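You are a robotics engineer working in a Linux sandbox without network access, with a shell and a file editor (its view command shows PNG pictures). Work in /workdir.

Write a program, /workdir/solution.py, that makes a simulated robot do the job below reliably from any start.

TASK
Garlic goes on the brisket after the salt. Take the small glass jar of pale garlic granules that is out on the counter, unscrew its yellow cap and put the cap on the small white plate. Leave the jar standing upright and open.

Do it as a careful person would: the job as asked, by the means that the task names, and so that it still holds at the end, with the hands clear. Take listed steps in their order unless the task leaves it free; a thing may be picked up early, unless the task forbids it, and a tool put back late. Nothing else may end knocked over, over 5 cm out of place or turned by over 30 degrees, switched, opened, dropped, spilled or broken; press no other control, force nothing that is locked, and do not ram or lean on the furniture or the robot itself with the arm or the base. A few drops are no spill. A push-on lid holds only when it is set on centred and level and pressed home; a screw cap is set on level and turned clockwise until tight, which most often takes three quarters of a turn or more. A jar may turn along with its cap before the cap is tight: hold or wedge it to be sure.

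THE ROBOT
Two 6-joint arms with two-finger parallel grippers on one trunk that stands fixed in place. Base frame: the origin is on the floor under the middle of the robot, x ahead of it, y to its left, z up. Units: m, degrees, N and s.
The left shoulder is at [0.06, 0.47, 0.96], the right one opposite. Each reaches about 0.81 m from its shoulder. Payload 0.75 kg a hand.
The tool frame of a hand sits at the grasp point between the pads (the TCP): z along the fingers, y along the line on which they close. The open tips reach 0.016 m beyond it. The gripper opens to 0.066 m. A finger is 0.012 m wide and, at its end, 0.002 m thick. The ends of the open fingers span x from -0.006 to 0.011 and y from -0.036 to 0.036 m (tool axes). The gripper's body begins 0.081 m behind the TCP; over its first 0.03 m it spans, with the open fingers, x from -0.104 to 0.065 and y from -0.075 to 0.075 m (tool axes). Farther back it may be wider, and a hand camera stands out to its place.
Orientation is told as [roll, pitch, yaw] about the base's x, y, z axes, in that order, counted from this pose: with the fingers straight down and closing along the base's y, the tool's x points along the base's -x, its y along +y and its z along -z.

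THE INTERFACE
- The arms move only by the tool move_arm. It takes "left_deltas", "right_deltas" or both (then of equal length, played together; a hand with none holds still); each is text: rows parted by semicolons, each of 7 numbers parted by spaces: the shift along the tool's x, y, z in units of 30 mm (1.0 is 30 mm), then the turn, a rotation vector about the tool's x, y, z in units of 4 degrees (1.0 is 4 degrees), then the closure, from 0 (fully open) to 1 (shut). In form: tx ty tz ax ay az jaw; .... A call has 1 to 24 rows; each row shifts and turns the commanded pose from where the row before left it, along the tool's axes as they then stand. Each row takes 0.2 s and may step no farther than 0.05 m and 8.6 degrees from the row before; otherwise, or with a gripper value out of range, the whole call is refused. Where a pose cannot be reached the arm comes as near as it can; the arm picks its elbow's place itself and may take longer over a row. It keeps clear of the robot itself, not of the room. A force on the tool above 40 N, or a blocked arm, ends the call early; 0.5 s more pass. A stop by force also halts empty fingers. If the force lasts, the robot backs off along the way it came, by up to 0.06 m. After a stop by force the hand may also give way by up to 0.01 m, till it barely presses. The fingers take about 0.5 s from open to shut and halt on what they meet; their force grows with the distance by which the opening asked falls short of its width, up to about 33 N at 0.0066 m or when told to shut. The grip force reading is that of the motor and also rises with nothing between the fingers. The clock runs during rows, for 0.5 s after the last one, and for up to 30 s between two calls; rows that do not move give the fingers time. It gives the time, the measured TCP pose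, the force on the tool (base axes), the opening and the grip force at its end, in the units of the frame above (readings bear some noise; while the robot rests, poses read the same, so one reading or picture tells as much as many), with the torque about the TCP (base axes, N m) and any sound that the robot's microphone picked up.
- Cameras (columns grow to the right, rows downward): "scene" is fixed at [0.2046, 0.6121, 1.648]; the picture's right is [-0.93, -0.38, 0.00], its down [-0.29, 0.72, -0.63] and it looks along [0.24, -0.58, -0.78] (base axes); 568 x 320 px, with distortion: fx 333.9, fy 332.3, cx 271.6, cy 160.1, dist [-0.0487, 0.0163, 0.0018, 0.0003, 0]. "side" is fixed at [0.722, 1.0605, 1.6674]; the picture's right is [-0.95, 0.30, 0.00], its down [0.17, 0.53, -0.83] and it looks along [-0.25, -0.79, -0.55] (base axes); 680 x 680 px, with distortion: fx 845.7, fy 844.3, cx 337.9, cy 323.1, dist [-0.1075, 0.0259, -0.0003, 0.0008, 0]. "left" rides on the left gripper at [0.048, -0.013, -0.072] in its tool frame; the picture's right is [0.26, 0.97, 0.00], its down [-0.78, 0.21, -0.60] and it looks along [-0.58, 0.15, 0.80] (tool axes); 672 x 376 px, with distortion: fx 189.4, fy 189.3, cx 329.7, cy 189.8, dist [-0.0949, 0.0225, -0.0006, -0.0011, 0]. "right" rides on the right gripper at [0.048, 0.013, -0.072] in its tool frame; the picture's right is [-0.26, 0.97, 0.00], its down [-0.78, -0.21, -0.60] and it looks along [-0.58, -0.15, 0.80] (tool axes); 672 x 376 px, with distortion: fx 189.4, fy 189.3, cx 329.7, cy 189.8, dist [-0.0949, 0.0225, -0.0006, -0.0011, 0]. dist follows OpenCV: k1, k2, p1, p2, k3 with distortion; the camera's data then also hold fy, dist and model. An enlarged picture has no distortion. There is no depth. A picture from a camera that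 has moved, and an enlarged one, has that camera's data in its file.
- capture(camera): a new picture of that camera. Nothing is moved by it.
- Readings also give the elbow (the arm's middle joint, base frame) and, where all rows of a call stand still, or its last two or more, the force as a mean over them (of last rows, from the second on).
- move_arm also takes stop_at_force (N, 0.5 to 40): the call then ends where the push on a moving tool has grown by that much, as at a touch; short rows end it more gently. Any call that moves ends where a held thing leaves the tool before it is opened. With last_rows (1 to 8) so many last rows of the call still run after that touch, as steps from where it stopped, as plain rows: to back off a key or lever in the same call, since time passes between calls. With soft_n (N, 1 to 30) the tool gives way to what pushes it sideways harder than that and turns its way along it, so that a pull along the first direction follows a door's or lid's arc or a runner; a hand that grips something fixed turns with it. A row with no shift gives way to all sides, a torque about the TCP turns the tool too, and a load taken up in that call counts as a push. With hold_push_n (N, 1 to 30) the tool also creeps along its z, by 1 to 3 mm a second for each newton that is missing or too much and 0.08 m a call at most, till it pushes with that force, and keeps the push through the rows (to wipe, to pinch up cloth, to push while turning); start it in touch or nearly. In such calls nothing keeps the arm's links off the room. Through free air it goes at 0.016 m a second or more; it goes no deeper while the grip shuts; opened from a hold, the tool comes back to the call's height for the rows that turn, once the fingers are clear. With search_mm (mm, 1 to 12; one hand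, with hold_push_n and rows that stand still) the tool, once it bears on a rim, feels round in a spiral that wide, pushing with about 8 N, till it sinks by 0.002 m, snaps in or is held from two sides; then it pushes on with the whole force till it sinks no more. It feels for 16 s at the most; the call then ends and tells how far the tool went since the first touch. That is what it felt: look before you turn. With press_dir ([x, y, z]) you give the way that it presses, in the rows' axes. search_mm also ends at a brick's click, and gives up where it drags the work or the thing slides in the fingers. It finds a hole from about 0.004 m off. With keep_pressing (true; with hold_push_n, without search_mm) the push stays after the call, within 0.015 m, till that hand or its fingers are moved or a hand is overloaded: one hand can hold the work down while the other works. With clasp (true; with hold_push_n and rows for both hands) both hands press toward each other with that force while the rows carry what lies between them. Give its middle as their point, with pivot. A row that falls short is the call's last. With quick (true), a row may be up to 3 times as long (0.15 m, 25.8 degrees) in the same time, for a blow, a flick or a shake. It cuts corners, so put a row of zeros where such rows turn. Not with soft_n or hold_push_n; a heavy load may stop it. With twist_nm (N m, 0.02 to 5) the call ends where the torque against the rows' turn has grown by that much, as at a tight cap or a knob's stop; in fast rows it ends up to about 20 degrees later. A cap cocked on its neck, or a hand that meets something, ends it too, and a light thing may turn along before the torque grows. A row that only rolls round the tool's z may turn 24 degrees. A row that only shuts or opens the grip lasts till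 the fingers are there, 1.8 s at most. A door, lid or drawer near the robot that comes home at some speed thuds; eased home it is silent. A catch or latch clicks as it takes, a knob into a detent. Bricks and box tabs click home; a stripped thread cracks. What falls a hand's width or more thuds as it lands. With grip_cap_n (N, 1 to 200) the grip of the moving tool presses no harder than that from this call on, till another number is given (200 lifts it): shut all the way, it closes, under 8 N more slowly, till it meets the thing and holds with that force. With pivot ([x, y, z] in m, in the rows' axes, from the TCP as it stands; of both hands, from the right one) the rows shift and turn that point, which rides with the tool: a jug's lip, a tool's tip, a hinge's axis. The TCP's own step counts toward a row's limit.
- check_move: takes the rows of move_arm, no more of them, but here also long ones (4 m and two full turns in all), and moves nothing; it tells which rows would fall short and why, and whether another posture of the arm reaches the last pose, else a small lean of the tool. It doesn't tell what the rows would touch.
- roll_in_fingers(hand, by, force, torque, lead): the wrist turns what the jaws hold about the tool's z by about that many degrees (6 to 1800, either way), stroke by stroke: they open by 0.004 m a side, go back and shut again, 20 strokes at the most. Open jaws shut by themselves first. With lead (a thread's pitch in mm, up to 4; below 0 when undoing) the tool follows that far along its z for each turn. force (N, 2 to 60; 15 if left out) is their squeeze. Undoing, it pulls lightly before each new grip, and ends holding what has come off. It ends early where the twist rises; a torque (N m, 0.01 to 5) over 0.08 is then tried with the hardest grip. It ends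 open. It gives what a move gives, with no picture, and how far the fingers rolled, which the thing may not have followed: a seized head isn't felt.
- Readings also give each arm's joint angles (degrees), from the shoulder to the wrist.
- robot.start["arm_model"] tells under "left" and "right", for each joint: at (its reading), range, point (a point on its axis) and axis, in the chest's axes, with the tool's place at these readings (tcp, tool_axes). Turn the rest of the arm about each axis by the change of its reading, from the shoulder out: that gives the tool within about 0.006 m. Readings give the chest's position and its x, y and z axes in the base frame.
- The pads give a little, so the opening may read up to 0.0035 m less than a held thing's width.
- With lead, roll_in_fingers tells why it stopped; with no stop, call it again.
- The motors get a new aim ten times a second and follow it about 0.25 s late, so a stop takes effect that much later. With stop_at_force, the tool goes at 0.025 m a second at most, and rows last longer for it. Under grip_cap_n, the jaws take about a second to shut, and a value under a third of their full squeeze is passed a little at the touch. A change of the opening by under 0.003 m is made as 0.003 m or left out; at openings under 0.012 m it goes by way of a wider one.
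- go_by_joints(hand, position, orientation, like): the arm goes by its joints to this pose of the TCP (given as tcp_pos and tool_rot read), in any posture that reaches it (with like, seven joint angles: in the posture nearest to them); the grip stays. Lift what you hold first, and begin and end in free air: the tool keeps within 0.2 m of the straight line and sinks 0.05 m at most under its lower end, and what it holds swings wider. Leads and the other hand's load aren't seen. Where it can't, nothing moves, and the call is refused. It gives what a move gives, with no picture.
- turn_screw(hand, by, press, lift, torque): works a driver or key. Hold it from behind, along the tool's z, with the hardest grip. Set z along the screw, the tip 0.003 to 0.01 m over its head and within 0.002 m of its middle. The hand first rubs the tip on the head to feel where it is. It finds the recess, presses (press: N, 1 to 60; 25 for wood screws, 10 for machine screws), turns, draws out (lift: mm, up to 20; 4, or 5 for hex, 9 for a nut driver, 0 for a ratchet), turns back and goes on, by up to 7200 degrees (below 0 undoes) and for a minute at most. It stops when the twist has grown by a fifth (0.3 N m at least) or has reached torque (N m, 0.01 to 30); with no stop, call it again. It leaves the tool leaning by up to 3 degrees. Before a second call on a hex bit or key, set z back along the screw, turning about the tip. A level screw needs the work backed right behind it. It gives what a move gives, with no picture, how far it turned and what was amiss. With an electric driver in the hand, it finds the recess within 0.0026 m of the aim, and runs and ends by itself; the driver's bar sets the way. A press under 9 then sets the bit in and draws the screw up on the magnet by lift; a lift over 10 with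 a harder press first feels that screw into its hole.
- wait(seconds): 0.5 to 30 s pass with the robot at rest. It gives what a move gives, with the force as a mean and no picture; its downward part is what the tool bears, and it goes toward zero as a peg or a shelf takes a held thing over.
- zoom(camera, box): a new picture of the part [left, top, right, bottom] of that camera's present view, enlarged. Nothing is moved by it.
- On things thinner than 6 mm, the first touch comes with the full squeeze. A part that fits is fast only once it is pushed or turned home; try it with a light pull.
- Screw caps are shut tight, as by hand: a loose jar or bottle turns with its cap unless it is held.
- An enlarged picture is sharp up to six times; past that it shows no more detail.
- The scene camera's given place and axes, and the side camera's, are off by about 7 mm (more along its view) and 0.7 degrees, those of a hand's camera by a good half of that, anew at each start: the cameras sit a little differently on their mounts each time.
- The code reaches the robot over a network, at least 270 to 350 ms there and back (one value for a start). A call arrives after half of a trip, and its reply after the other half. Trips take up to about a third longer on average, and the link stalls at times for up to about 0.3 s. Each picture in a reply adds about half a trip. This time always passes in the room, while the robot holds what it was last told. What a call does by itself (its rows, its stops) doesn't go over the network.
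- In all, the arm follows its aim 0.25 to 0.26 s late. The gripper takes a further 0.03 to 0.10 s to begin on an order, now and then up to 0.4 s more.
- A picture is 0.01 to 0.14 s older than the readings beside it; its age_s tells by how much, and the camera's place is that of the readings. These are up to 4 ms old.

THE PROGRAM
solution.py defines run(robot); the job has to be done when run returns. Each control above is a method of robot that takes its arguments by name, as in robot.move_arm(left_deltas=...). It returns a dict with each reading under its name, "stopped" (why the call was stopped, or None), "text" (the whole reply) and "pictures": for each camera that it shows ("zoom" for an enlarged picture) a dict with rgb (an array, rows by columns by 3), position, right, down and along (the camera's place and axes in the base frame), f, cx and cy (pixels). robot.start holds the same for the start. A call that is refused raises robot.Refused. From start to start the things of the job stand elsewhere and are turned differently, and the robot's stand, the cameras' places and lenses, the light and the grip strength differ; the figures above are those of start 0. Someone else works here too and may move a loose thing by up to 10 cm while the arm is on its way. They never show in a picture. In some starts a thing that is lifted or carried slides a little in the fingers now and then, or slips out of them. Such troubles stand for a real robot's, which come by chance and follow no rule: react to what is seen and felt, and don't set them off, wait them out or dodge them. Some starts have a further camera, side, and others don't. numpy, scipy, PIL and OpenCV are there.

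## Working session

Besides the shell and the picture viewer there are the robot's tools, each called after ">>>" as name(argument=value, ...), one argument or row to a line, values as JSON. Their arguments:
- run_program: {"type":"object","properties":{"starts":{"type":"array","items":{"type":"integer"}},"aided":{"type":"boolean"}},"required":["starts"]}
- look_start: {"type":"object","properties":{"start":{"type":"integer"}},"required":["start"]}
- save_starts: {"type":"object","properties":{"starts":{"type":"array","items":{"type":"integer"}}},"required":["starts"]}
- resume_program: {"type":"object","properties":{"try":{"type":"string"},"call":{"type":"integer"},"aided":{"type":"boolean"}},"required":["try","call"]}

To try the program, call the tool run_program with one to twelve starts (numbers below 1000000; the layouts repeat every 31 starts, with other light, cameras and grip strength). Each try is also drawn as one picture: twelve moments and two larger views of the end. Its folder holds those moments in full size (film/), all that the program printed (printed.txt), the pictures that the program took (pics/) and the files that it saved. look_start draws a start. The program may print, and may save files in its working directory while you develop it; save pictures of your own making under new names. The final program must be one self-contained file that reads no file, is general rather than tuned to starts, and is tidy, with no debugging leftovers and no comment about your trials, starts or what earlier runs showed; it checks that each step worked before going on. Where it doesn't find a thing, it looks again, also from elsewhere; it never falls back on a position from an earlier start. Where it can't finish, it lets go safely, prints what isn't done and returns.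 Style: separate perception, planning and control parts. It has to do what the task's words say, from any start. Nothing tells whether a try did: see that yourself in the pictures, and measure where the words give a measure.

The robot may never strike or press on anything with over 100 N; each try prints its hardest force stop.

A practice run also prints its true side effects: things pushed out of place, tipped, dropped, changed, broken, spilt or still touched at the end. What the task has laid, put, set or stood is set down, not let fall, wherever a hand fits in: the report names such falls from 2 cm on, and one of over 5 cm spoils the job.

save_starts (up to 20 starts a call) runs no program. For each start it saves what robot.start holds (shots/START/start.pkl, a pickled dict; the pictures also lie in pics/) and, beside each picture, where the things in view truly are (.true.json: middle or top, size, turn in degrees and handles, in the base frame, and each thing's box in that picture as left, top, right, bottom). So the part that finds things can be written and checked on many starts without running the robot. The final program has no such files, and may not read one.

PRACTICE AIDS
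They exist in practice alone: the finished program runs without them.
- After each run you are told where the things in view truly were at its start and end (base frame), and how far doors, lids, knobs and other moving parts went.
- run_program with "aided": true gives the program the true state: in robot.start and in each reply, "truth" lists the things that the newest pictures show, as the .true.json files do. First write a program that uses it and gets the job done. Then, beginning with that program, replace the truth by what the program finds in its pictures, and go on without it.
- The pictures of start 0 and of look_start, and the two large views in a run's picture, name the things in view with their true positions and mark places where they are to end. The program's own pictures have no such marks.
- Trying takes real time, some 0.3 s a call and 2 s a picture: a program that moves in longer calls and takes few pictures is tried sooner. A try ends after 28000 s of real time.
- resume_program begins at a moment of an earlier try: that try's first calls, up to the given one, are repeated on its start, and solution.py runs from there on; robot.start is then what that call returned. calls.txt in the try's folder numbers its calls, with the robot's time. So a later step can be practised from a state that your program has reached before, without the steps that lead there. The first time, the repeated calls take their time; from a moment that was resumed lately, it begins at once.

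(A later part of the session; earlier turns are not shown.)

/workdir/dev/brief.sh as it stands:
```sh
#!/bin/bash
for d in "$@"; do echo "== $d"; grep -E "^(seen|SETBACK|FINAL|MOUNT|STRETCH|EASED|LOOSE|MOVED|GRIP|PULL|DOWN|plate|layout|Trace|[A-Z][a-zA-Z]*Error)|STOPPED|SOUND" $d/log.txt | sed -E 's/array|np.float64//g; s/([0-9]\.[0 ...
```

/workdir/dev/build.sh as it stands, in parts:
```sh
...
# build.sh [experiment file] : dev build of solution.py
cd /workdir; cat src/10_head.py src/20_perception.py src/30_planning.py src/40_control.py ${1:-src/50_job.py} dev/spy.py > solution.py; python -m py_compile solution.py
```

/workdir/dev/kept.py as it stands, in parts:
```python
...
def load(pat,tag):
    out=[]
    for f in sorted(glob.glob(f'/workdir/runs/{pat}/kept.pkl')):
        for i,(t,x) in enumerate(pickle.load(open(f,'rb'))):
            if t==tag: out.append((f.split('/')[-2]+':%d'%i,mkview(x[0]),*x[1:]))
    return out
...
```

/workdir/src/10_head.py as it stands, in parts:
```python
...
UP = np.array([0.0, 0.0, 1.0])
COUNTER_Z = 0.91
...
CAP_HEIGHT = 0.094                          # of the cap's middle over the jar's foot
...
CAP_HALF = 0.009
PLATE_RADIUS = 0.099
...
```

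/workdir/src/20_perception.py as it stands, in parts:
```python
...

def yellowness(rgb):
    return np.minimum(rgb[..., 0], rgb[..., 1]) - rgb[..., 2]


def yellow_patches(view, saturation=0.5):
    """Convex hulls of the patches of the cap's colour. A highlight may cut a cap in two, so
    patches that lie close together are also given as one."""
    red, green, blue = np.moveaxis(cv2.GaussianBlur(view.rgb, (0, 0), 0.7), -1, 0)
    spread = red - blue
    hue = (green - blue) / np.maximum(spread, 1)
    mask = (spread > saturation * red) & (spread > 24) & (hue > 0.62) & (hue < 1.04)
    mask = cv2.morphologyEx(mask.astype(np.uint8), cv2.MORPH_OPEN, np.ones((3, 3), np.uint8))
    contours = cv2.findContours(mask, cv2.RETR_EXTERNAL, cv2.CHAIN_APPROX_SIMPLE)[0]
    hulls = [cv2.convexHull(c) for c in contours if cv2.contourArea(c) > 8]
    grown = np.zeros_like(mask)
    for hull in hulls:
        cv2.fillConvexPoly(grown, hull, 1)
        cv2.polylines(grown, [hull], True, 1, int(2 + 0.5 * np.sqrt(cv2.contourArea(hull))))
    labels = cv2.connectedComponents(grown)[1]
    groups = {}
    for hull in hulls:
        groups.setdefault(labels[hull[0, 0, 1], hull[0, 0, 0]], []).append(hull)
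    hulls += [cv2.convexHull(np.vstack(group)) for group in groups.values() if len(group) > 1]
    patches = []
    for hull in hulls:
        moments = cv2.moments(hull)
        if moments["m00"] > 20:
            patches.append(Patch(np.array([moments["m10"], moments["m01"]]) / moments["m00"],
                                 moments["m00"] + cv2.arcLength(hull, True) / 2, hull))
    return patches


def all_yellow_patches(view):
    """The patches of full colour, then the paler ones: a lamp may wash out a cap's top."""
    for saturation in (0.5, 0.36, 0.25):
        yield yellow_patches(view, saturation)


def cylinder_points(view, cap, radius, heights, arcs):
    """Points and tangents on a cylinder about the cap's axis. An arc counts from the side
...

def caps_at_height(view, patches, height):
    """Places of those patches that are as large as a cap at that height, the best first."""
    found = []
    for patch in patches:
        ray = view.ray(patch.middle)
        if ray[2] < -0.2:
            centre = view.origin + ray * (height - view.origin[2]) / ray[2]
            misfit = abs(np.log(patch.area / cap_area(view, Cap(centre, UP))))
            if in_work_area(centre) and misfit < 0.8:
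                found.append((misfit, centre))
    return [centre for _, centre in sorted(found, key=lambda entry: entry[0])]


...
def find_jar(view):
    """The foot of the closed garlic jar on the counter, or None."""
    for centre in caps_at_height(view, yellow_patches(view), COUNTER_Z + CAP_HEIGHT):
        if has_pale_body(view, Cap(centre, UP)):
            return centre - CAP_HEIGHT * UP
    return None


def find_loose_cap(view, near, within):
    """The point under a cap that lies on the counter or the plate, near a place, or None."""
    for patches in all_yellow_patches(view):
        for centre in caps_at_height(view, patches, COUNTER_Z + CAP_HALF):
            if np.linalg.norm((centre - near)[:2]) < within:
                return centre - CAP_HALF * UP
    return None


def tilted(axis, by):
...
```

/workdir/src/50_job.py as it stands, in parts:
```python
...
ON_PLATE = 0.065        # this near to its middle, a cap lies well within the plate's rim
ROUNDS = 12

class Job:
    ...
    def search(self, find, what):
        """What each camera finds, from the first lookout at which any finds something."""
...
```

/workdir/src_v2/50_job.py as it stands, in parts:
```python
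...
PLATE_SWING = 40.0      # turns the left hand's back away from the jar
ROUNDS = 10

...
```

```bash
cd /workdir && grep -A200 "SETBACK the cap" runs/022_start13/log.txt | grep -E "LOOSE|FINAL|STOPPED|truth|SEARCH|FEEL left|DOWN|EASED left" | sed -E "s/array|np.float64//g; s/([0-9]\.[0-9]{3})[0-9]+/\1/g; s/ +/ /g; s/'spice jar': \([^)]*\)//" | uniq | cut -c1-200; echo; grep -E "SEARCH the cap|LOOSE" runs/022_start6/log.txt | head -3 | sed -E "s/array|np.float64//g; s/([0-9]\.[0-9]{3})[0-9]+/\1/g; s/ +/ /g"
```

```text
 truth {, 'side plate': ([0.411, 0.234, 0.92], 0, -120.0), 'lid': ([0.397, 0.123, 0.93], 134, 125.0)}
FINAL None
 truth {, 'side plate': ([0.411, 0.234, 0.92], 0, -120.0), 'lid': ([0.397, 0.123, 0.93], 134, 125.0)}
SEARCH the cap (0.3, 0.42, 1.17) {'scene': ([0.395, 0.140, 0.91 ]), 'side': ([0.418, 0.135, 0.91 ])}
 truth {, 'side plate': ([0.411, 0.234, 0.92], 0, -120.0), 'lid': ([0.397, 0.123, 0.93], 134, 125.0)}
LOOSE [0.395 0.140 0.91 ] [0.404 0.116 0.91 ] [ 0.405 -0.018 0.91 ]
 truth {, 'side plate': ([0.411, 0.234, 0.92], 0, -120.0), 'lid': ([0.397, 0.123, 0.93], 134, 125.0)}
LOOSE [0.404 0.116 0.91 ] [0.398 0.120 0.91 ] [ 0.405 -0.018 0.91 ]
 truth {, 'side plate': ([0.411, 0.234, 0.92], 0, -120.0), 'lid': ([0.397, 0.123, 0.93], 134, 125.0)}
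LOOSE [0.398 0.120 0.91 ] [0.399 0.120 0.91 ] [ 0.405 -0.018 0.91 ]
 truth {, 'side plate': ([0.435, 0.221, 0.92], 0, -140.0), 'lid': ([0.368, 0.232, 1.043], 96, 180.0)}
 truth {, 'side plate': ([0.435, 0.221, 0.92], 0, -140.0), 'lid': ([0.416, 0.223, 0.989], 95, -179.0)}
FEEL left 951.8 1.1 1.1 6.2
FEEL left 946.6 -0.2 0.9 5.8
FEEL left 941.8 0.2 1.1 6.6
FEEL left 936.7 -0.1 1.0 7.3
FEEL left 932.4 0.7 1.7 5.8
FEEL left 931.8 4.4 6.1 15.9
FEEL left 931.8 5.0 11.1 23.1
FEEL left 931.9 5.1 16.2 26.7
EASED left 0.2
DOWN [0.443 0.221 0.932] 0.017
 truth {, 'side plate': ([0.435, 0.224, 0.92], 0, -140.0), 'lid': ([0.455, 0.226, 0.936], 90, -175.0)}
FINAL [0.032 0.005 0. ]

SEARCH the cap (0.3, 0.42, 1.17) {'scene': ([ 0.347, -0.192, 0.91 ]), 'side': ([ 0.35 , -0.158, 0.91 ])}
LOOSE [ 0.347 -0.192 0.91 ] None [ 0.415 -0.153 0.91 ]
SEARCH the cap (0.3, 0.42, 1.17) {'scene': ([ 0.350, -0.193, 0.91 ]), 'side': ([ 0.351, -0.158, 0.91 ])}
```

View /workdir/runs/022_start6/film.png

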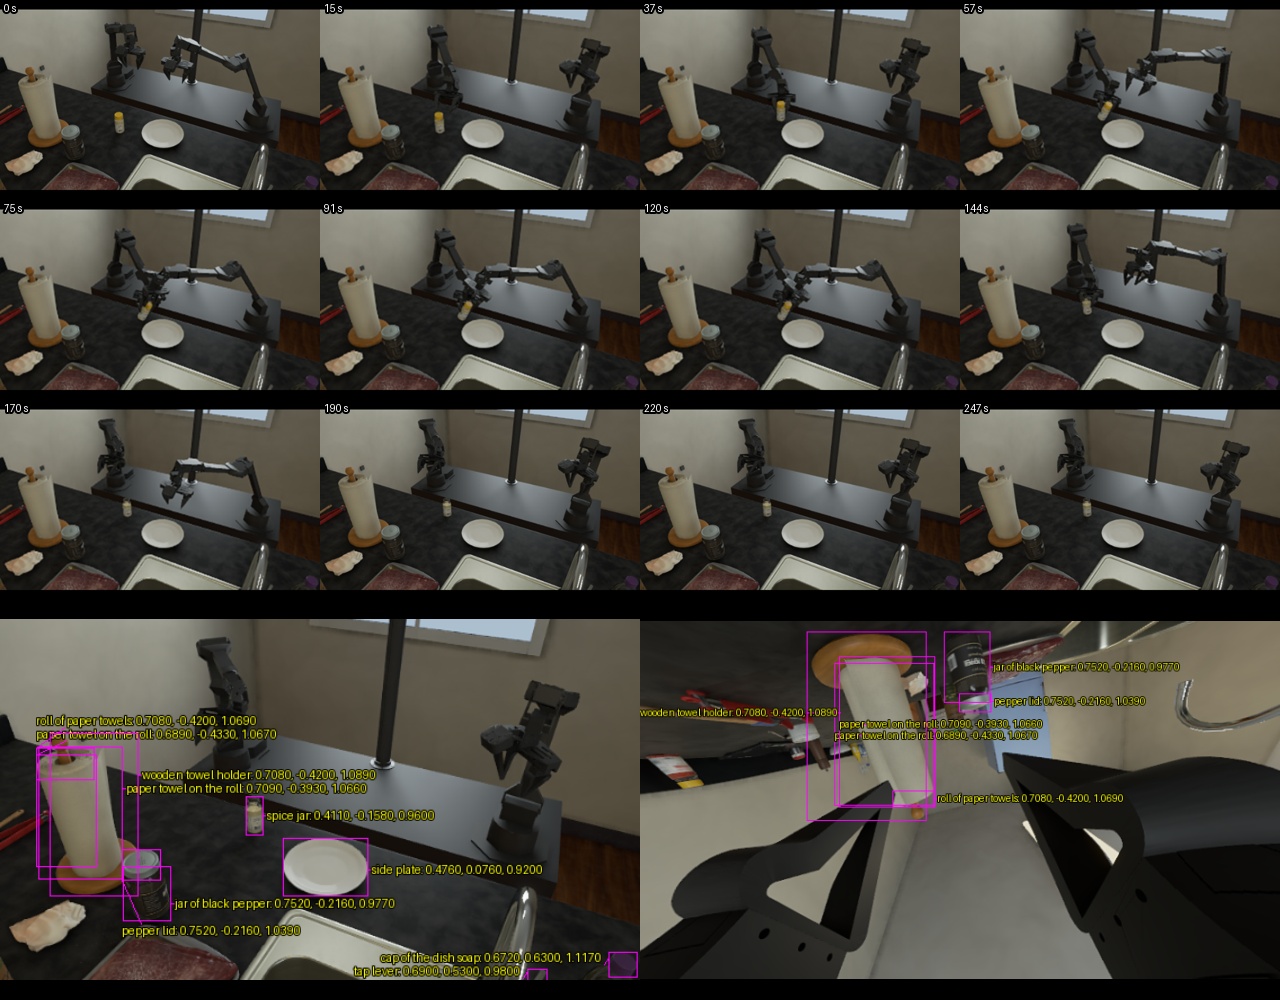

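```bash
cd /workdir && python - <<'E'
def sub(path, old, new):
    s = open(path).read(); assert s.count(old) == 1, (path, old, s.count(old)); open(path, 'w').write(s.replace(old, new))
P='src/20_perception.py'; J='src/50_job.py'
sub(P, '''def all_yellow_patches(view):
    """The patches of full colour, then the paler ones: a lamp may wash out a cap's top."""
    for saturation in (0.5, 0.36, 0.25):
        yield yellow_patches(view, saturation)


''', '')
sub(P, '''def yellowness(rgb):
''', '''SATURATIONS = (0.5, 0.36, 0.25)     # the cap's full colour, then as a lamp may wash it out


def yellowness(rgb):
''')
sub(P, 'def yellow_patches(view, saturation=0.5):', 'def yellow_patches(view, saturation):')
sub(P, '''def caps_at_height(view, patches, height):
    """Places of those patches that are as large as a cap at that height, the best first."""
    found = []
    for patch in patches:
''', '''def caps_at_height(view, height, saturation):
    """Places of the yellow patches that are as large as a cap at that height, the best first."""
    found = []
    for patch in yellow_patches(view, saturation):
''')
sub(P, 'caps_at_height(view, yellow_patches(view), COUNTER_Z + CAP_HEIGHT)', 'caps_at_height(view, COUNTER_Z + CAP_HEIGHT, SATURATIONS[0])')
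sub(P, '''def find_loose_cap(view, near, within):
    """The point under a cap that lies on the counter or the plate, near a place, or None."""
    for patches in all_yellow_patches(view):
        for centre in caps_at_height(view, patches, COUNTER_Z + CAP_HALF):
            if np.linalg.norm((centre - near)[:2]) < within:
                return centre - CAP_HALF * UP
    return None
''', '''def find_loose_cap(view, near, within):
    """The point under a cap that lies on the counter or the plate, near a place, or None.
    Farther afield only the full colour counts, since the garlic itself is pale yellow."""
    for saturation in SATURATIONS if within <= PLATE_RADIUS else SATURATIONS[:1]:
        for centre in caps_at_height(view, COUNTER_Z + CAP_HALF, saturation):
            if np.linalg.norm((centre - near)[:2]) < within:
                return centre - CAP_HALF * UP
    return None
''')
sub(P, '''    for patches in all_yellow_patches(view):
        for patch in sorted(patches, key=lambda patch: -patch.area)[:6]:
''', '''    for saturation in SATURATIONS:
        for patch in sorted(yellow_patches(view, saturation), key=lambda patch: -patch.area)[:6]:
''')
sub(J, 'ROUNDS = 12', 'ROUNDS = 10')
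E
dev/build.sh; cp -r src src_v3
```

```text
(no output)
```

>>> run_program(
  starts=[152,153,154,155,156,157,158,159,160,161,162,163],
)

```text
start 152: the program ran to its end; ended at 165 s after 108 calls; force stops 0; side effects: none; picture: runs/023_start152/film.png
truly, at the start (base frame, m): spice jar middle [0.441, -0.023, 0.96], turned 36.0 degrees; side plate middle [0.415, 0.209, 0.92], turned -107.0 degrees; lid middle [0.441, -0.023, 1.004], turned 36.0 degrees; pepper lid middle [0.703, -0.216, 1.039], turned -125.0 degrees; paper towel on the roll middle [0.659, -0.392, 1.066], its own corners [[0.583, -0.429, 0.93], [0.563, -0.408, 1.2], [0.707, -0.448, 1.201], [0.707, -0.448, 0.93]], 5% lying open; jar of black pepper middle [0.703, -0.216, 0.977], turned -125.0 degrees
truly, at the end (base frame, m): spice jar middle [0.366, 0.056, 0.96], turned 50.0 degrees; side plate middle [0.415, 0.209, 0.92], turned -107.0 degrees; paper towel on the roll middle [0.639, -0.433, 1.067], its own corners [[0.706, -0.449, 0.93], [0.707, -0.448, 1.201], [0.648, -0.365, 1.204], [0.653, -0.364, 0.933]], 3% lying open; paper towel on the roll middle [0.659, -0.392, 1.066], its own corners [[0.583, -0.429, 0.93], [0.563, -0.408, 1.2], [0.707, -0.448, 1.201], [0.707, -0.448, 0.93]], 5% lying open; roll of paper towels middle [0.658, -0.42, 1.069], turned -90.0 degrees; lid middle [0.418, 0.211, 0.925], turned 118.0 degrees; pepper lid middle [0.703, -0.216, 1.039], turned -125.0 degrees; wooden towel holder middle [0.658, -0.42, 1.089], turned -65.0 degrees; jar of black pepper middle [0.703, -0.216, 0.977], turned -125.0 degrees; tap lever middle [0.64, 0.53, 0.98], turned to -0.0 degrees (shut 0.0, open 40.0); bottle of dish soap middle [0.622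, 0.63, 1.017], turned 80.0 degrees; mixer tap spout middle [0.718, 0.47, 1.181], turned to 0.0 degrees (shut 0.0, open 60.0)
truly, parts that move: tap lever turns from 0 (shut) to 40 (open) degrees: -0 at the start, -0 to -0 on the way, -0 at the end; mixer tap spout turns from 0 (shut) to 60 (open) degrees: 0 at the start, 0 to 0 on the way, 0 at the end
Done: the jar stands open and its cap lies on the plate.

start 153: the program ran to its end; ended at 228 s after 159 calls; force stops 0; side effects: none; picture: runs/023_start153/film.png
truly, at the start (base frame, m): spice jar middle [0.413, -0.207, 0.96], turned -154.0 degrees; side plate middle [0.364, -0.001, 0.92], turned 89.0 degrees; lid middle [0.413, -0.207, 1.004], turned -154.0 degrees; cap of the dish soap middle [0.622, 0.58, 1.117], turned 80.0 degrees; bottle of dish soap middle [0.622, 0.58, 1.017], turned 80.0 degrees; tap lever middle [0.64, 0.48, 0.98], turned to -0.0 degrees (shut 0.0, open 40.0); mixer tap spout middle [0.718, 0.42, 1.181], turned to 0.0 degrees (shut 0.0, open 60.0); paper towel on the roll middle [0.639, -0.483, 1.067], its own corners [[0.706, -0.499, 0.93], [0.707, -0.498, 1.201], [0.648, -0.415, 1.204], [0.653, -0.414, 0.933]], 3% lying open; paper towel on the roll middle [0.658, -0.443, 1.066], its own corners [[0.583, -0.479, 0.93], [0.563, -0.458, 1.2], [0.707, -0.498, 1.201], [0.707, -0.499, 0.93]], 5% lying open; roll of paper towels middle [0.658, -0.47, 1.069], turned -90.0 degrees; sponge middle [0.62, 0.7, 0.927]; pepper lid middle [0.702, -0.266, 1.039], turned -125.0 degrees; wooden towel holder middle [0.658, -0.47, 1.089], turned -65.0 degrees; jar of black pepper middle [0.702, -0.266, 0.977], turned -125.0 degrees
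truly, at the end (base frame, m): spice jar middle [0.35, -0.143, 0.96], turned -134.0 degrees; side plate middle [0.364, -0.001, 0.92], turned 89.0 degrees; paper towel on the roll middle [0.658, -0.443, 1.066], its own corners [[0.583, -0.479, 0.93], [0.563, -0.458, 1.2], [0.707, -0.498, 1.201], [0.707, -0.499, 0.93]], 5% lying open; paper towel on the roll middle [0.639, -0.483, 1.067], its own corners [[0.706, -0.499, 0.93], [0.707, -0.498, 1.201], [0.648, -0.415, 1.204], [0.653, -0.414, 0.933]], 3% lying open; roll of paper towels middle [0.658, -0.47, 1.069], turned -90.0 degrees; pepper lid middle [0.702, -0.266, 1.039], turned -125.0 degrees; jar of black pepper middle [0.702, -0.266, 0.977], turned -125.0 degrees; cap of the dish soap middle [0.622, 0.58, 1.117], turned 80.0 degrees; wooden towel holder middle [0.658, -0.47, 1.089], turned -65.0 degrees; lid middle [0.351, 0.019, 0.925], turned -75.0 degrees; tap lever middle [0.64, 0.48, 0.98], turned to -0.0 degrees (shut 0.0, open 40.0); bottle of dish soap middle [0.622, 0.58, 1.017], turned 80.0 degrees; mixer tap spout middle [0.718, 0.42, 1.181], turned to 0.0 degrees (shut 0.0, open 60.0)
truly, parts that move: tap lever turns from 0 (shut) to 40 (open) degrees: -0 at the start, -0 to -0 on the way, -0 at the end; mixer tap spout turns from 0 (shut) to 60 (open) degrees: 0 at the start, 0 to 0 on the way, 0 at the end
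Setback: the jar has slid in the fingers
Done: the jar stands open and its cap lies on the plate.

start 154: the program ran to its end; ended at 192 s after 128 calls; force stops 0; side effects: none; picture: runs/023_start154/film.png
truly, at the start (base frame, m): spice jar middle [0.425, -0.087, 0.96], turned 62.0 degrees; side plate middle [0.396, 0.168, 0.92], turned -86.0 degrees; lid middle [0.425, -0.087, 1.004], turned 62.0 degrees; pepper lid middle [0.703, -0.266, 1.039], turned -125.0 degrees
truly, at the end (base frame, m): spice jar middle [0.362, 0.006, 0.96], turned 78.0 degrees; side plate middle [0.396, 0.168, 0.92], turned -86.0 degrees; paper towel on the roll middle [0.659, -0.442, 1.066], its own corners [[0.583, -0.479, 0.93], [0.563, -0.458, 1.2], [0.707, -0.498, 1.201], [0.707, -0.498, 0.93]], 5% lying open; paper towel on the roll middle [0.639, -0.483, 1.067], its own corners [[0.706, -0.499, 0.93], [0.707, -0.498, 1.201], [0.648, -0.415, 1.204], [0.653, -0.414, 0.933]], 3% lying open; roll of paper towels middle [0.658, -0.47, 1.069], turned -90.0 degrees; pepper lid middle [0.703, -0.266, 1.039], turned -125.0 degrees; jar of black pepper middle [0.703, -0.266, 0.977], turned -125.0 degrees; wooden towel holder middle [0.658, -0.47, 1.089], turned -65.0 degrees; cap of the dish soap middle [0.622, 0.58, 1.117], turned 80.0 degrees; lid middle [0.399, 0.164, 0.925], turned 142.0 degrees; tap lever middle [0.64, 0.48, 0.98], turned to -0.0 degrees (shut 0.0, open 40.0); bottle of dish soap middle [0.622, 0.58, 1.017], turned 80.0 degrees; mixer tap spout middle [0.718, 0.42, 1.181], turned to 0.0 degrees (shut 0.0, open 60.0)
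truly, parts that move: mixer tap spout turns from 0 (shut) to 60 (open) degrees: 0 at the start, 0 to 0 on the way, 0 at the end; tap lever turns from 0 (shut) to 40 (open) degrees: -0 at the start, -0 to -0 on the way, -0 at the end
Done: the jar stands open and its cap lies on the plate.

start 155: the program ran to its end; ended at 179 s after 124 calls; force stops 0; side effects: none; picture: runs/023_start155/film.png
truly, at the start (base frame, m): spice jar middle [0.526, 0.032, 0.96], turned -147.0 degrees; side plate middle [0.492, 0.312, 0.92], turned -8.0 degrees; lid middle [0.526, 0.032, 1.004], turned -147.0 degrees
truly, at the end (base frame, m): spice jar middle [0.437, 0.127, 0.96], turned -134.0 degrees; side plate middle [0.492, 0.312, 0.92], turned -8.0 degrees; paper towel on the roll middle [0.689, -0.383, 1.067], its own corners [[0.756, -0.399, 0.93], [0.757, -0.398, 1.201], [0.698, -0.315, 1.204], [0.703, -0.314, 0.933]], 3% lying open; lid middle [0.497, 0.314, 0.925], turned -43.0 degrees; paper towel on the roll middle [0.709, -0.343, 1.066], its own corners [[0.633, -0.379, 0.93], [0.613, -0.358, 1.2], [0.757, -0.398, 1.201], [0.757, -0.399, 0.93]], 5% lying open; roll of paper towels middle [0.708, -0.37, 1.069], turned -90.0 degrees; wooden towel holder middle [0.708, -0.37, 1.089], turned -65.0 degrees; pepper lid middle [0.752, -0.166, 1.039], turned -125.0 degrees; jar of black pepper middle [0.752, -0.166, 0.977], turned -125.0 degrees
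truly, parts that move: tap lever turns from 0 (shut) to 40 (open) degrees: -0 at the start, -0 to -0 on the way, -0 at the end; mixer tap spout turns from 0 (shut) to 60 (open) degrees: 0 at the start, 0 to 0 on the way, 0 at the end
Done: the jar stands open and its cap lies on the plate.

start 156: the program ran to its end; ended at 166 s after 110 calls; force stops 0; side effects: none; picture: runs/023_start156/film.png
truly, at the start (base frame, m): spice jar middle [0.478, 0.038, 0.96], turned 61.0 degrees; side plate middle [0.473, 0.223, 0.92], turned -108.0 degrees; lid middle [0.478, 0.038, 1.004], turned 61.0 degrees; pepper lid middle [0.702, -0.166, 1.039], turned -125.0 degrees
truly, at the end (base frame, m): spice jar middle [0.362, 0.085, 0.96], turned 76.0 degrees; side plate middle [0.473, 0.223, 0.92], turned -108.0 degrees; paper towel on the roll middle [0.639, -0.383, 1.067], its own corners [[0.706, -0.399, 0.93], [0.707, -0.398, 1.201], [0.648, -0.315, 1.204], [0.653, -0.314, 0.933]], 3% lying open; paper towel on the roll middle [0.659, -0.343, 1.066], its own corners [[0.583, -0.379, 0.93], [0.563, -0.358, 1.2], [0.707, -0.398, 1.201], [0.707, -0.399, 0.93]], 5% lying open; roll of paper towels middle [0.658, -0.37, 1.069], turned -90.0 degrees; wooden towel holder middle [0.658, -0.37, 1.089], turned -65.0 degrees; pepper lid middle [0.702, -0.166, 1.039], turned -125.0 degrees; lid middle [0.469, 0.221, 0.925], turned 146.0 degrees; jar of black pepper middle [0.702, -0.166, 0.977], turned -125.0 degrees; tap lever middle [0.64, 0.58, 0.98], turned to -0.0 degrees (shut 0.0, open 40.0); mixer tap spout middle [0.718, 0.52, 1.181], turned to 0.0 degrees (shut 0.0, open 60.0); bottle of dish soap middle [0.622, 0.68, 1.017], turned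 80.0 degrees
truly, parts that move: tap lever turns from 0 (shut) to 40 (open) degrees: -0 at the start, -0 to -0 on the way, -0 at the end; mixer tap spout turns from 0 (shut) to 60 (open) degrees: 0 at the start, 0 to 0 on the way, 0 at the end
Done: the jar stands open and its cap lies on the plate.

start 157: the program ran to its end; ended at 178 s after 115 calls; force stops 0; side effects: none; picture: runs/023_start157/film.png
truly, at the start (base frame, m): spice jar middle [0.524, -0.098, 0.96], turned 142.0 degrees; side plate middle [0.436, 0.111, 0.92], turned 160.0 degrees; lid middle [0.524, -0.098, 1.004], turned 142.0 degrees; cap of the dish soap middle [0.672, 0.58, 1.117], turned 80.0 degrees; bottle of dish soap middle [0.672, 0.58, 1.017], turned 80.0 degrees; tap lever middle [0.69, 0.48, 0.98], turned to -0.0 degrees (shut 0.0, open 40.0)
truly, at the end (base frame, m): spice jar middle [0.396, -0.064, 0.96], turned 164.0 degrees; side plate middle [0.436, 0.111, 0.92], turned 160.0 degrees; paper towel on the roll middle [0.709, -0.442, 1.066], its own corners [[0.633, -0.479, 0.93], [0.613, -0.458, 1.2], [0.757, -0.498, 1.201], [0.757, -0.498, 0.93]], 5% lying open; paper towel on the roll middle [0.689, -0.483, 1.067], its own corners [[0.756, -0.499, 0.93], [0.757, -0.498, 1.201], [0.698, -0.415, 1.204], [0.703, -0.414, 0.933]], 3% lying open; roll of paper towels middle [0.708, -0.47, 1.069], turned -90.0 degrees; pepper lid middle [0.753, -0.266, 1.039], turned -125.0 degrees; jar of black pepper middle [0.753, -0.266, 0.977], turned -125.0 degrees; cap of the dish soap middle [0.672, 0.58, 1.117], turned 80.0 degrees; wooden towel holder middle [0.708, -0.47, 1.089], turned -65.0 degrees; lid middle [0.445, 0.118, 0.925],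 turned -134.0 degrees; tap lever middle [0.69, 0.48, 0.98], turned to -0.0 degrees (shut 0.0, open 40.0); bottle of dish soap middle [0.672, 0.58, 1.017], turned 80.0 degrees
truly, parts that move: tap lever turns from 0 (shut) to 40 (open) degrees: -0 at the start, -0 to -0 on the way, -0 at the end
Done: the jar stands open and its cap lies on the plate.

start 158: the program ran to its end; ended at 180 s after 120 calls; force stops 0; side effects: none; picture: runs/023_start158/film.png
truly, at the start (base frame, m): spice jar middle [0.508, -0.145, 0.96], turned 28.0 degrees; side plate middle [0.502, 0.158, 0.92], turned 135.0 degrees; lid middle [0.508, -0.145, 1.004], turned 28.0 degrees; cap of the dish soap middle [0.672, 0.63, 1.117], turned 80.0 degrees; paper towel on the roll middle [0.689, -0.433, 1.067], its own corners [[0.756, -0.449, 0.93], [0.757, -0.448, 1.201], [0.698, -0.365, 1.204], [0.703, -0.364, 0.933]], 3% lying open; tap lever middle [0.69, 0.53, 0.98], turned to -0.0 degrees (shut 0.0, open 40.0); bottle of dish soap middle [0.672, 0.63, 1.017], turned 80.0 degrees; paper towel on the roll middle [0.709, -0.393, 1.066], its own corners [[0.633, -0.429, 0.93], [0.613, -0.408, 1.2], [0.757, -0.448, 1.201], [0.757, -0.449, 0.93]], 5% lying open; roll of paper towels middle [0.708, -0.42, 1.069], turned -90.0 degrees; mixer tap spout middle [0.768, 0.47, 1.181], turned to 0.0 degrees (shut 0.0, open 60.0); wooden towel holder middle [0.708, -0.42, 1.089], turned -65.0 degrees; pepper lid middle [0.752, -0.216, 1.039], turned -125.0 degrees; jar of black pepper middle [0.752, -0.216, 0.977], turned -125.0 degrees; sponge middle [0.67, 0.75, 0.927]
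truly, at the end (base frame, m): spice jar middle [0.381, 0.039, 0.96], turned 52.0 degrees; side plate middle [0.502, 0.158, 0.92], turned 135.0 degrees; paper towel on the roll middle [0.689, -0.433, 1.067], its own corners [[0.756, -0.449, 0.93], [0.757, -0.448, 1.201], [0.698, -0.365, 1.204], [0.703, -0.364, 0.933]], 3% lying open; paper towel on the roll middle [0.709, -0.393, 1.066], its own corners [[0.633, -0.429, 0.93], [0.613, -0.408, 1.2], [0.757, -0.448, 1.201], [0.757, -0.449, 0.93]], 5% lying open; roll of paper towels middle [0.708, -0.42, 1.069], turned -90.0 degrees; lid middle [0.482, 0.168, 0.925], turned 129.0 degrees; pepper lid middle [0.752, -0.216, 1.039], turned -125.0 degrees; wooden towel holder middle [0.708, -0.42, 1.089], turned -65.0 degrees; jar of black pepper middle [0.752, -0.216, 0.977], turned -125.0 degrees; cap of the dish soap middle [0.672, 0.63, 1.117], turned 80.0 degrees; tap lever middle [0.69, 0.53, 0.98], turned to -0.0 degrees (shut 0.0, open 40.0)
truly, parts that move: tap lever turns from 0 (shut) to 40 (open) degrees: -0 at the start, -0 to -0 on the way, -0 at the end; mixer tap spout turns from 0 (shut) to 60 (open) degrees: 0 at the start, 0 to 0 on the way, 0 at the end
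Done: the jar stands open and its cap lies on the plate.

start 159: the program ran to its end; ended at 163 s after 112 calls; force stops 0; side effects: none; picture: runs/023_start159/film.png
truly, at the start (base frame, m): spice jar middle [0.376, 0.062, 0.96], turned 48.0 degrees; side plate middle [0.47, 0.228, 0.92], turned -91.0 degrees; lid middle [0.376, 0.062, 1.004], turned 48.0 degrees; pepper lid middle [0.702, -0.166, 1.039], turned -125.0 degrees
truly, at the end (base frame, m): spice jar middle [0.365, 0.094, 0.96], turned 54.0 degrees; side plate middle [0.47, 0.228, 0.92], turned -91.0 degrees; paper towel on the roll middle [0.639, -0.383, 1.067], its own corners [[0.706, -0.399, 0.93], [0.707, -0.398, 1.201], [0.648, -0.315, 1.204], [0.653, -0.314, 0.933]], 3% lying open; paper towel on the roll middle [0.659, -0.343, 1.066], its own corners [[0.583, -0.379, 0.93], [0.563, -0.358, 1.2], [0.707, -0.398, 1.201], [0.707, -0.399, 0.93]], 5% lying open; roll of paper towels middle [0.658, -0.37, 1.069], turned -90.0 degrees; wooden towel holder middle [0.658, -0.37, 1.089], turned -65.0 degrees; lid middle [0.462, 0.231, 0.925], turned 127.0 degrees; pepper lid middle [0.702, -0.166, 1.039], turned -125.0 degrees; jar of black pepper middle [0.702, -0.166, 0.977], turned -125.0 degrees; cap of the dish soap middle [0.622, 0.68, 1.117], turned 80.0 degrees; tap lever middle [0.64, 0.58, 0.98], turned to -0.0 degrees (shut 0.0, open 40.0); mixer tap spout middle [0.718, 0.52, 1.181], turned to 0.0 degrees (shut 0.0, open 60.0); bottle of dish soap middle [0.622, 0.68, 1.017], turned 80.0 degrees
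truly, parts that move: tap lever turns from 0 (shut) to 40 (open) degrees: -0 at the start, -0 to -0 on the way, -0 at the end; mixer tap spout turns from 0 (shut) to 60 (open) degrees: 0 at the start, 0 to 0 on the way, 0 at the end
Done: the jar stands open and its cap lies on the plate.

start 160: the program ran to its end; ended at 179 s after 125 calls; force stops 0; side effects: none; picture: runs/023_start160/film.png
truly, at the start (base frame, m): spice jar middle [0.391, -0.093, 0.96], turned -34.0 degrees; side plate middle [0.389, 0.172, 0.92], turned 12.0 degrees; lid middle [0.391, -0.093, 1.004], turned -34.0 degrees; paper towel on the roll middle [0.639, -0.383, 1.067], its own corners [[0.706, -0.399, 0.93], [0.707, -0.398, 1.201], [0.648, -0.315, 1.204], [0.653, -0.314, 0.933]], 3% lying open; paper towel on the roll middle [0.659, -0.343, 1.066], its own corners [[0.583, -0.379, 0.93], [0.563, -0.358, 1.2], [0.707, -0.398, 1.201], [0.707, -0.399, 0.93]], 5% lying open; roll of paper towels middle [0.658, -0.37, 1.069], turned -90.0 degrees; pepper lid middle [0.702, -0.166, 1.039], turned -125.0 degrees; jar of black pepper middle [0.702, -0.166, 0.977], turned -125.0 degrees; wooden towel holder middle [0.658, -0.37, 1.089], turned -65.0 degrees
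truly, at the end (base frame, m): spice jar middle [0.366, 0.011, 0.96], turned -18.0 degrees; side plate middle [0.389, 0.172, 0.92], turned 12.0 degrees; paper towel on the roll middle [0.639, -0.383, 1.067], its own corners [[0.706, -0.399, 0.93], [0.707, -0.398, 1.201], [0.648, -0.315, 1.204], [0.653, -0.314, 0.933]], 3% lying open; paper towel on the roll middle [0.659, -0.343, 1.066], its own corners [[0.583, -0.379, 0.93], [0.563, -0.358, 1.2], [0.707, -0.398, 1.201], [0.707, -0.399, 0.93]], 5% lying open; roll of paper towels middle [0.658, -0.37, 1.069], turned -90.0 degrees; wooden towel holder middle [0.658, -0.37, 1.089], turned -65.0 degrees; pepper lid middle [0.702, -0.166, 1.039], turned -125.0 degrees; lid middle [0.398, 0.17, 0.925], turned 45.0 degrees; jar of black pepper middle [0.702, -0.166, 0.977], turned -125.0 degrees; cap of the dish soap middle [0.622, 0.68, 1.117], turned 80.0 degrees; tap lever middle [0.64, 0.58, 0.98], turned to -0.0 degrees (shut 0.0, open 40.0); mixer tap spout middle [0.718, 0.52, 1.181], turned to 0.0 degrees (shut 0.0, open 60.0); bottle of dish soap middle [0.622, 0.68, 1.017], turned 80.0 degrees
truly, parts that move: tap lever turns from 0 (shut) to 40 (open) degrees: -0 at the start, -0 to -0 on the way, -0 at the end; mixer tap spout turns from 0 (shut) to 60 (open) degrees: 0 at the start, 0 to 0 on the way, 0 at the end
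Done: the jar stands open and its cap lies on the plate.

start 161: the program ran to its end; ended at 206 s after 139 calls; force stops 0; side effects: none; picture: runs/023_start161/film.png
truly, at the start (base frame, m): spice jar middle [0.538, -0.124, 0.96], turned 38.0 degrees; side plate middle [0.476, 0.076, 0.92], turned -58.0 degrees; lid middle [0.538, -0.124, 1.004], turned 38.0 degrees; cap of the dish soap middle [0.672, 0.63, 1.117], turned 80.0 degrees; tap lever middle [0.69, 0.53, 0.98], turned to -0.0 degrees (shut 0.0, open 40.0); bottle of dish soap middle [0.672, 0.63, 1.017], turned 80.0 degrees
truly, at the end (base frame, m): spice jar middle [0.418, -0.07, 0.96], turned 41.0 degrees; side plate middle [0.476, 0.076, 0.92], turned -58.0 degrees; paper towel on the roll middle [0.689, -0.433, 1.067], its own corners [[0.756, -0.449, 0.93], [0.757, -0.448, 1.201], [0.698, -0.365, 1.204], [0.703, -0.364, 0.933]], 3% lying open; paper towel on the roll middle [0.709, -0.393, 1.066], its own corners [[0.633, -0.429, 0.93], [0.613, -0.408, 1.2], [0.757, -0.448, 1.201], [0.757, -0.449, 0.93]], 5% lying open; roll of paper towels middle [0.708, -0.42, 1.069], turned -90.0 degrees; wooden towel holder middle [0.708, -0.42, 1.089], turned -65.0 degrees; pepper lid middle [0.752, -0.216, 1.039], turned -125.0 degrees; jar of black pepper middle [0.752, -0.216, 0.977], turned -125.0 degrees; cap of the dish soap middle [0.672, 0.63, 1.117], turned 80.0 degrees; lid middle [0.461, 0.09, 0.925], turned 98.0 degrees; tap lever middle [0.69, 0.53, 0.98], turned to -0.0 degrees (shut 0.0, open 40.0)
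truly, parts that move: tap lever turns from 0 (shut) to 40 (open) degrees: -0 at the start, -0 to -0 on the way, -0 at the end
Setback: the jar has slid in the fingers
Done: the jar stands open and its cap lies on the plate.

start 162: the program ran to its end; ended at 225 s after 152 calls; force stops 0; side effects: none; picture: runs/023_start162/film.png
truly, at the start (base frame, m): spice jar middle [0.419, -0.182, 0.96], turned -164.0 degrees; side plate middle [0.393, 0.169, 0.92], turned -165.0 degrees; paper towel on the roll middle [0.639, -0.483, 1.067], its own corners [[0.706, -0.499, 0.93], [0.707, -0.498, 1.201], [0.648, -0.415, 1.204], [0.653, -0.414, 0.933]], 3% lying open; roll of paper towels middle [0.658, -0.47, 1.069], turned -90.0 degrees; paper towel on the roll middle [0.658, -0.443, 1.066], its own corners [[0.583, -0.479, 0.93], [0.563, -0.458, 1.2], [0.707, -0.498, 1.201], [0.707, -0.499, 0.93]], 5% lying open; lid middle [0.419, -0.182, 1.004], turned -164.0 degrees; cap of the dish soap middle [0.622, 0.58, 1.117], turned 80.0 degrees; wooden towel holder middle [0.658, -0.47, 1.089], turned -65.0 degrees; bottle of dish soap middle [0.622, 0.58, 1.017], turned 80.0 degrees; tap lever middle [0.64, 0.48, 0.98], turned to -0.0 degrees (shut 0.0, open 40.0); pepper lid middle [0.702, -0.266, 1.039], turned -125.0 degrees; mixer tap spout middle [0.718, 0.42, 1.181], turned to 0.0 degrees (shut 0.0, open 60.0); jar of black pepper middle [0.702, -0.266, 0.977], turned -125.0 degrees
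truly, at the end (base frame, m): spice jar middle [0.358, 0.01, 0.96], turned -137.0 degrees; side plate middle [0.393, 0.169, 0.92], turned -165.0 degrees; paper towel on the roll middle [0.658, -0.443, 1.066], its own corners [[0.583, -0.479, 0.93], [0.563, -0.458, 1.2], [0.707, -0.498, 1.201], [0.707, -0.499, 0.93]], 5% lying open; paper towel on the roll middle [0.639, -0.483, 1.067], its own corners [[0.706, -0.499, 0.93], [0.707, -0.498, 1.201], [0.648, -0.415, 1.204], [0.653, -0.414, 0.933]], 3% lying open; roll of paper towels middle [0.658, -0.47, 1.069], turned -90.0 degrees; pepper lid middle [0.702, -0.266, 1.039], turned -125.0 degrees; jar of black pepper middle [0.702, -0.266, 0.977], turned -125.0 degrees; wooden towel holder middle [0.658, -0.47, 1.089], turned -65.0 degrees; lid middle [0.39, 0.171, 0.925], turned -77.0 degrees; cap of the dish soap middle [0.622, 0.58, 1.117], turned 80.0 degrees; tap lever middle [0.64, 0.48, 0.98], turned to -0.0 degrees (shut 0.0, open 40.0); bottle of dish soap middle [0.622, 0.58, 1.017], turned 80.0 degrees; mixer tap spout middle [0.718, 0.42, 1.181], turned to 0.0 degrees (shut 0.0, open 60.0)
truly, parts that move: tap lever turns from 0 (shut) to 40 (open) degrees: -0 at the start, -0 to -0 on the way, -0 at the end; mixer tap spout turns from 0 (shut) to 60 (open) degrees: 0 at the start, 0 to 0 on the way, 0 at the end
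Setback: the jar has slid in the fingers
Done: the jar stands open and its cap lies on the plate.

start 163: the program ran to its end; ended at 164 s after 117 calls; force stops 0; side effects: none; picture: runs/023_start163/film.png
truly, at the start (base frame, m): spice jar middle [0.497, -0.099, 0.96], turned 113.0 degrees; side plate middle [0.51, 0.117, 0.92], turned 21.0 degrees; lid middle [0.497, -0.099, 1.004], turned 113.0 degrees
truly, at the end (base frame, m): spice jar middle [0.398, 0.017, 0.96], turned 129.0 degrees; side plate middle [0.51, 0.117, 0.92], turned 22.0 degrees; paper towel on the roll middle [0.708, -0.443, 1.066], its own corners [[0.633, -0.479, 0.93], [0.613, -0.458, 1.2], [0.757, -0.498, 1.201], [0.757, -0.499, 0.93]], 5% lying open; paper towel on the roll middle [0.689, -0.483, 1.067], its own corners [[0.756, -0.499, 0.93], [0.757, -0.498, 1.201], [0.698, -0.415, 1.204], [0.703, -0.414, 0.933]], 3% lying open; roll of paper towels middle [0.708, -0.47, 1.069], turned -90.0 degrees; pepper lid middle [0.752, -0.266, 1.039], turned -125.0 degrees; jar of black pepper middle [0.752, -0.266, 0.977], turned -125.0 degrees; cap of the dish soap middle [0.672, 0.58, 1.117], turned 80.0 degrees; wooden towel holder middle [0.708, -0.47, 1.089], turned -65.0 degrees; lid middle [0.499, 0.135, 0.925], turned -160.0 degrees; tap lever middle [0.69, 0.48, 0.98], turned to -0.0 degrees (shut 0.0, open 40.0); bottle of dish soap middle [0.672, 0.58, 1.017], turned 80.0 degrees
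truly, parts that move: tap lever turns from 0 (shut) to 40 (open) degrees: -0 at the start, -0 to -0 on the way, -0 at the end; mixer tap spout turns from 0 (shut) to 60 (open) degrees: 0 at the start, 0 to 0 on the way, 0 at the end
Done: the jar stands open and its cap lies on the plate.
```

```bash
cd /workdir && for s in 023_start153 023_start161 023_start162 018_start135 021_start7; do echo "== $s"; W=150 dev/brief.sh runs/$s | awk '/layout/{f=1} f{print} /SETBACK/{exit}'; done; echo; echo "held x (mm) at last right look before the left hand comes, all runs:"; for d in runs/018_* runs/020_* runs/023_*; do awk '/^seen right \(/{l=$0} /^MOUNT left/{print l; exit}' $d/log.txt | sed -E 's/.*array\(\[ *([-0-9.]+) *,[^]]*\]\)\)$/\1/'; done | sort -n | tr '\n' ' '
```

```text
== 023_start153
layout [ 0.407 -0.208 0.904] [0.360 0.005 0.91 ] 0.277 station Station(foot=([ 0.347, -0.155 , 0.91 ]), axis=([-0.209, 0.454, 0.866 ]))
seen right (([-0.5, -0.4, 0.9]), ([ 1.3, -2.5]), ([-41.4, 0.5, -9.3]))
seen right (([1.4, 0.4, 0. ]), ([ 1.1, -2. ]), ([-41.8, 0.4, -7.9]))
EASED right 0.0
EASED right 0.1
seen right (([3.8, 4.6, 4.2]), ([-13.4, 28.6]), ([-47.8, 0.2, -3.9]))
SETBACK the jar has slid in the fingers
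== 023_start161
layout [ 0.532 -0.113 0.912] [0.470 0.085 0.91 ] 0.335 station Station(foot=([ 0.405, -0.065 , 0.91 ]), axis=([-0.203, 0.314, 0.927]))
seen right (([-0.1, -0.1, 0.6]), ([ 0.4, -0.5]), ([-41. , 0. , -9.8]))
seen right (([ 3.9, 3.7, -11.3]), ([-1.9, 1. ]), ([-31.1, 1.4, -2.2]))
SETBACK the jar has slid in the fingers
== 023_start162
layout [ 0.407 -0.186 0.900] [0.387 0.169 0.91 ] 0.279 station Station(foot=([0.349, 0.005 , 0.91 ]), axis=([-0.073, 0.118, 0.990]))
seen right (([ 3.1, -0.3, 4.3]), ([-0.3, 2.2]), ([-45.9, -0.8, -7.6]))
SETBACK the jar has slid in the fingers
== 018_start135
layout [ 0.460 -0.229 0.904 ] [ 0.524 -0.022 0.91 ] 0.345 station Station(foot=([ 0.395, -0.1 , 0.91 ]), axis=([-0.222, 0.377, 0.898]))
seen right (([-0.4, 0.2, 0.3]), ([ 3.1, -4.9]), ([-37.8, -1. , -8.7]))
seen right (([-3.8, 0.8, -3. ]), ([ 0.3, -3.1]), ([-34. , 1.2, -10.9]))
seen right (([ 1.1, -1.7, -2.3]), ([-13.6, 23. ]), ([-31.1, 0.5, -9.9]))
SETBACK the jar has slid in the fingers
== 021_start7
layout [ 0.406 -0.187 0.902] [0.378 0.161 0.91 ] 0.276 station Station(foot=([ 0.346, -0.005 , 0.91 ]), axis=([-0.080, 0.134 , 0.987]))
seen right (([-0.5, -0.3, 0.1]), ([2.9, 1.4]), ([-37.2, 0.3, -9. ]))
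seen right (([ -7.3, -0.7, -10.5]), ([-4.4, 4.2]), ([-25.5, 4.2, -12.2]))
SETBACK the jar has slid in the fingers

held x (mm) at last right look before the left hand comes, all runs:
-44.7 -43.5 -43.3 -42.9 -42.2 -42. -41.5 -41.4 -41.3 -41. -40.9 -40.2 -40.2 -40.1 -39.9 -39.8 -39.6 -39.5 -39.3 -39.2 -39.1 -39.1 -39.1 -39. -39. -38.8 -38.4 -37.8 -37.6 -37.5 -37.4 -37.2 -36.2 -34.9 -34.8 -33.7 
```

```bash
cd /workdir && ls runs/023_start153; cat > dev/t_moved.py <<'E'
import sys,re,json,glob,numpy as np
lay={}
for f in glob.glob('shots/*/pics/*.true.json')+glob.glob('shots/*/*.true.json'):
    s=int(f.split('/')[1]); t=json.load(open(f))
    t=t if isinstance(t,list) else t.get('things',t)
    for x in t:
        if x['name']=='spice jar': lay[s%31]=np.array(x['centre'])
for d in sys.argv[1:]:
    s=int(d.split('start')[1])
    try: L=open(d+'/log.txt').read()
    except: continue
    m=re.search(r'^layout \[([^\]]*)\]',L,re.M)
    if m and s%31 in lay:
        g=np.array([float(x) for x in m.group(1).split()]); e=np.linalg.norm((g-lay[s%31])[:2])
        if e>0.028: print(d,round(e,3),g,lay[s%31])
print(len(lay))
E
python dev/t_moved.py runs/01[0-9]_* runs/02*
```

```text
calls.pkl
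calls.txt
film
film.png
kept.pkl
log.txt
pics
printed.txt
solution.py
runs/018_start137 0.034 [ 0.5092 -0.0449  0.9089] [ 0.529 -0.072  0.96 ]
runs/020_start137 0.036 [ 0.5095 -0.0421  0.9085] [ 0.529 -0.072  0.96 ]
runs/021_start13 0.035 [ 0.5074 -0.0446  0.9109] [ 0.529 -0.072  0.96 ]
runs/022_start13 0.034 [ 0.5074 -0.0452  0.9091] [ 0.529 -0.072  0.96 ]
runs/023_start158 0.031 [ 0.5206 -0.1728  0.9085] [ 0.508 -0.145  0.96 ]
31
```

```bash
cd /workdir && cat > dev/t_pm.py <<'E'
import sys,re,ast,numpy as np
for d in sys.argv[1:]:
    try: L=open(d+'/log.txt').read().split('\n')
    except: continue
    last={}; t=None; pos={}
    for l in L:
        m=re.search(r' t=([\d.]+)',l)
        if m: t=m.group(1)
        if l.startswith('      l ') or l.startswith('      r '): pos[l[6]]=l[8:35]
        if l.strip().startswith('truth {'):
            try: T=ast.literal_eval(l.strip()[6:])
            except: continue
            for n in ('side plate',):
                if n in T:
                    c=np.array(T[n][0])
                    if n in last and np.linalg.norm(c-last[n][0])>0.03: print(d,n,last[n],c,t,pos)
                    last[n]=(c,t)
E
python dev/t_pm.py runs/0*
```

```text
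runs/008_start6 side plate (array([0.476, 0.076, 0.92 ]), '81.2') [0.493 0.168 0.92 ] 96.9 {'l': '[0.3886, -0.0371, 1.0071] [', 'r': '[0.395, -0.046, 0.971] [-66'}
runs/009_start29 side plate (array([ 0.364, -0.001,  0.92 ]), '138.1') [ 0.429 -0.032  0.92 ] 157.0 {'l': '[0.3443, -0.1021, 1.0012] [', 'r': '[0.3467, -0.1374, 0.9735] ['}
```

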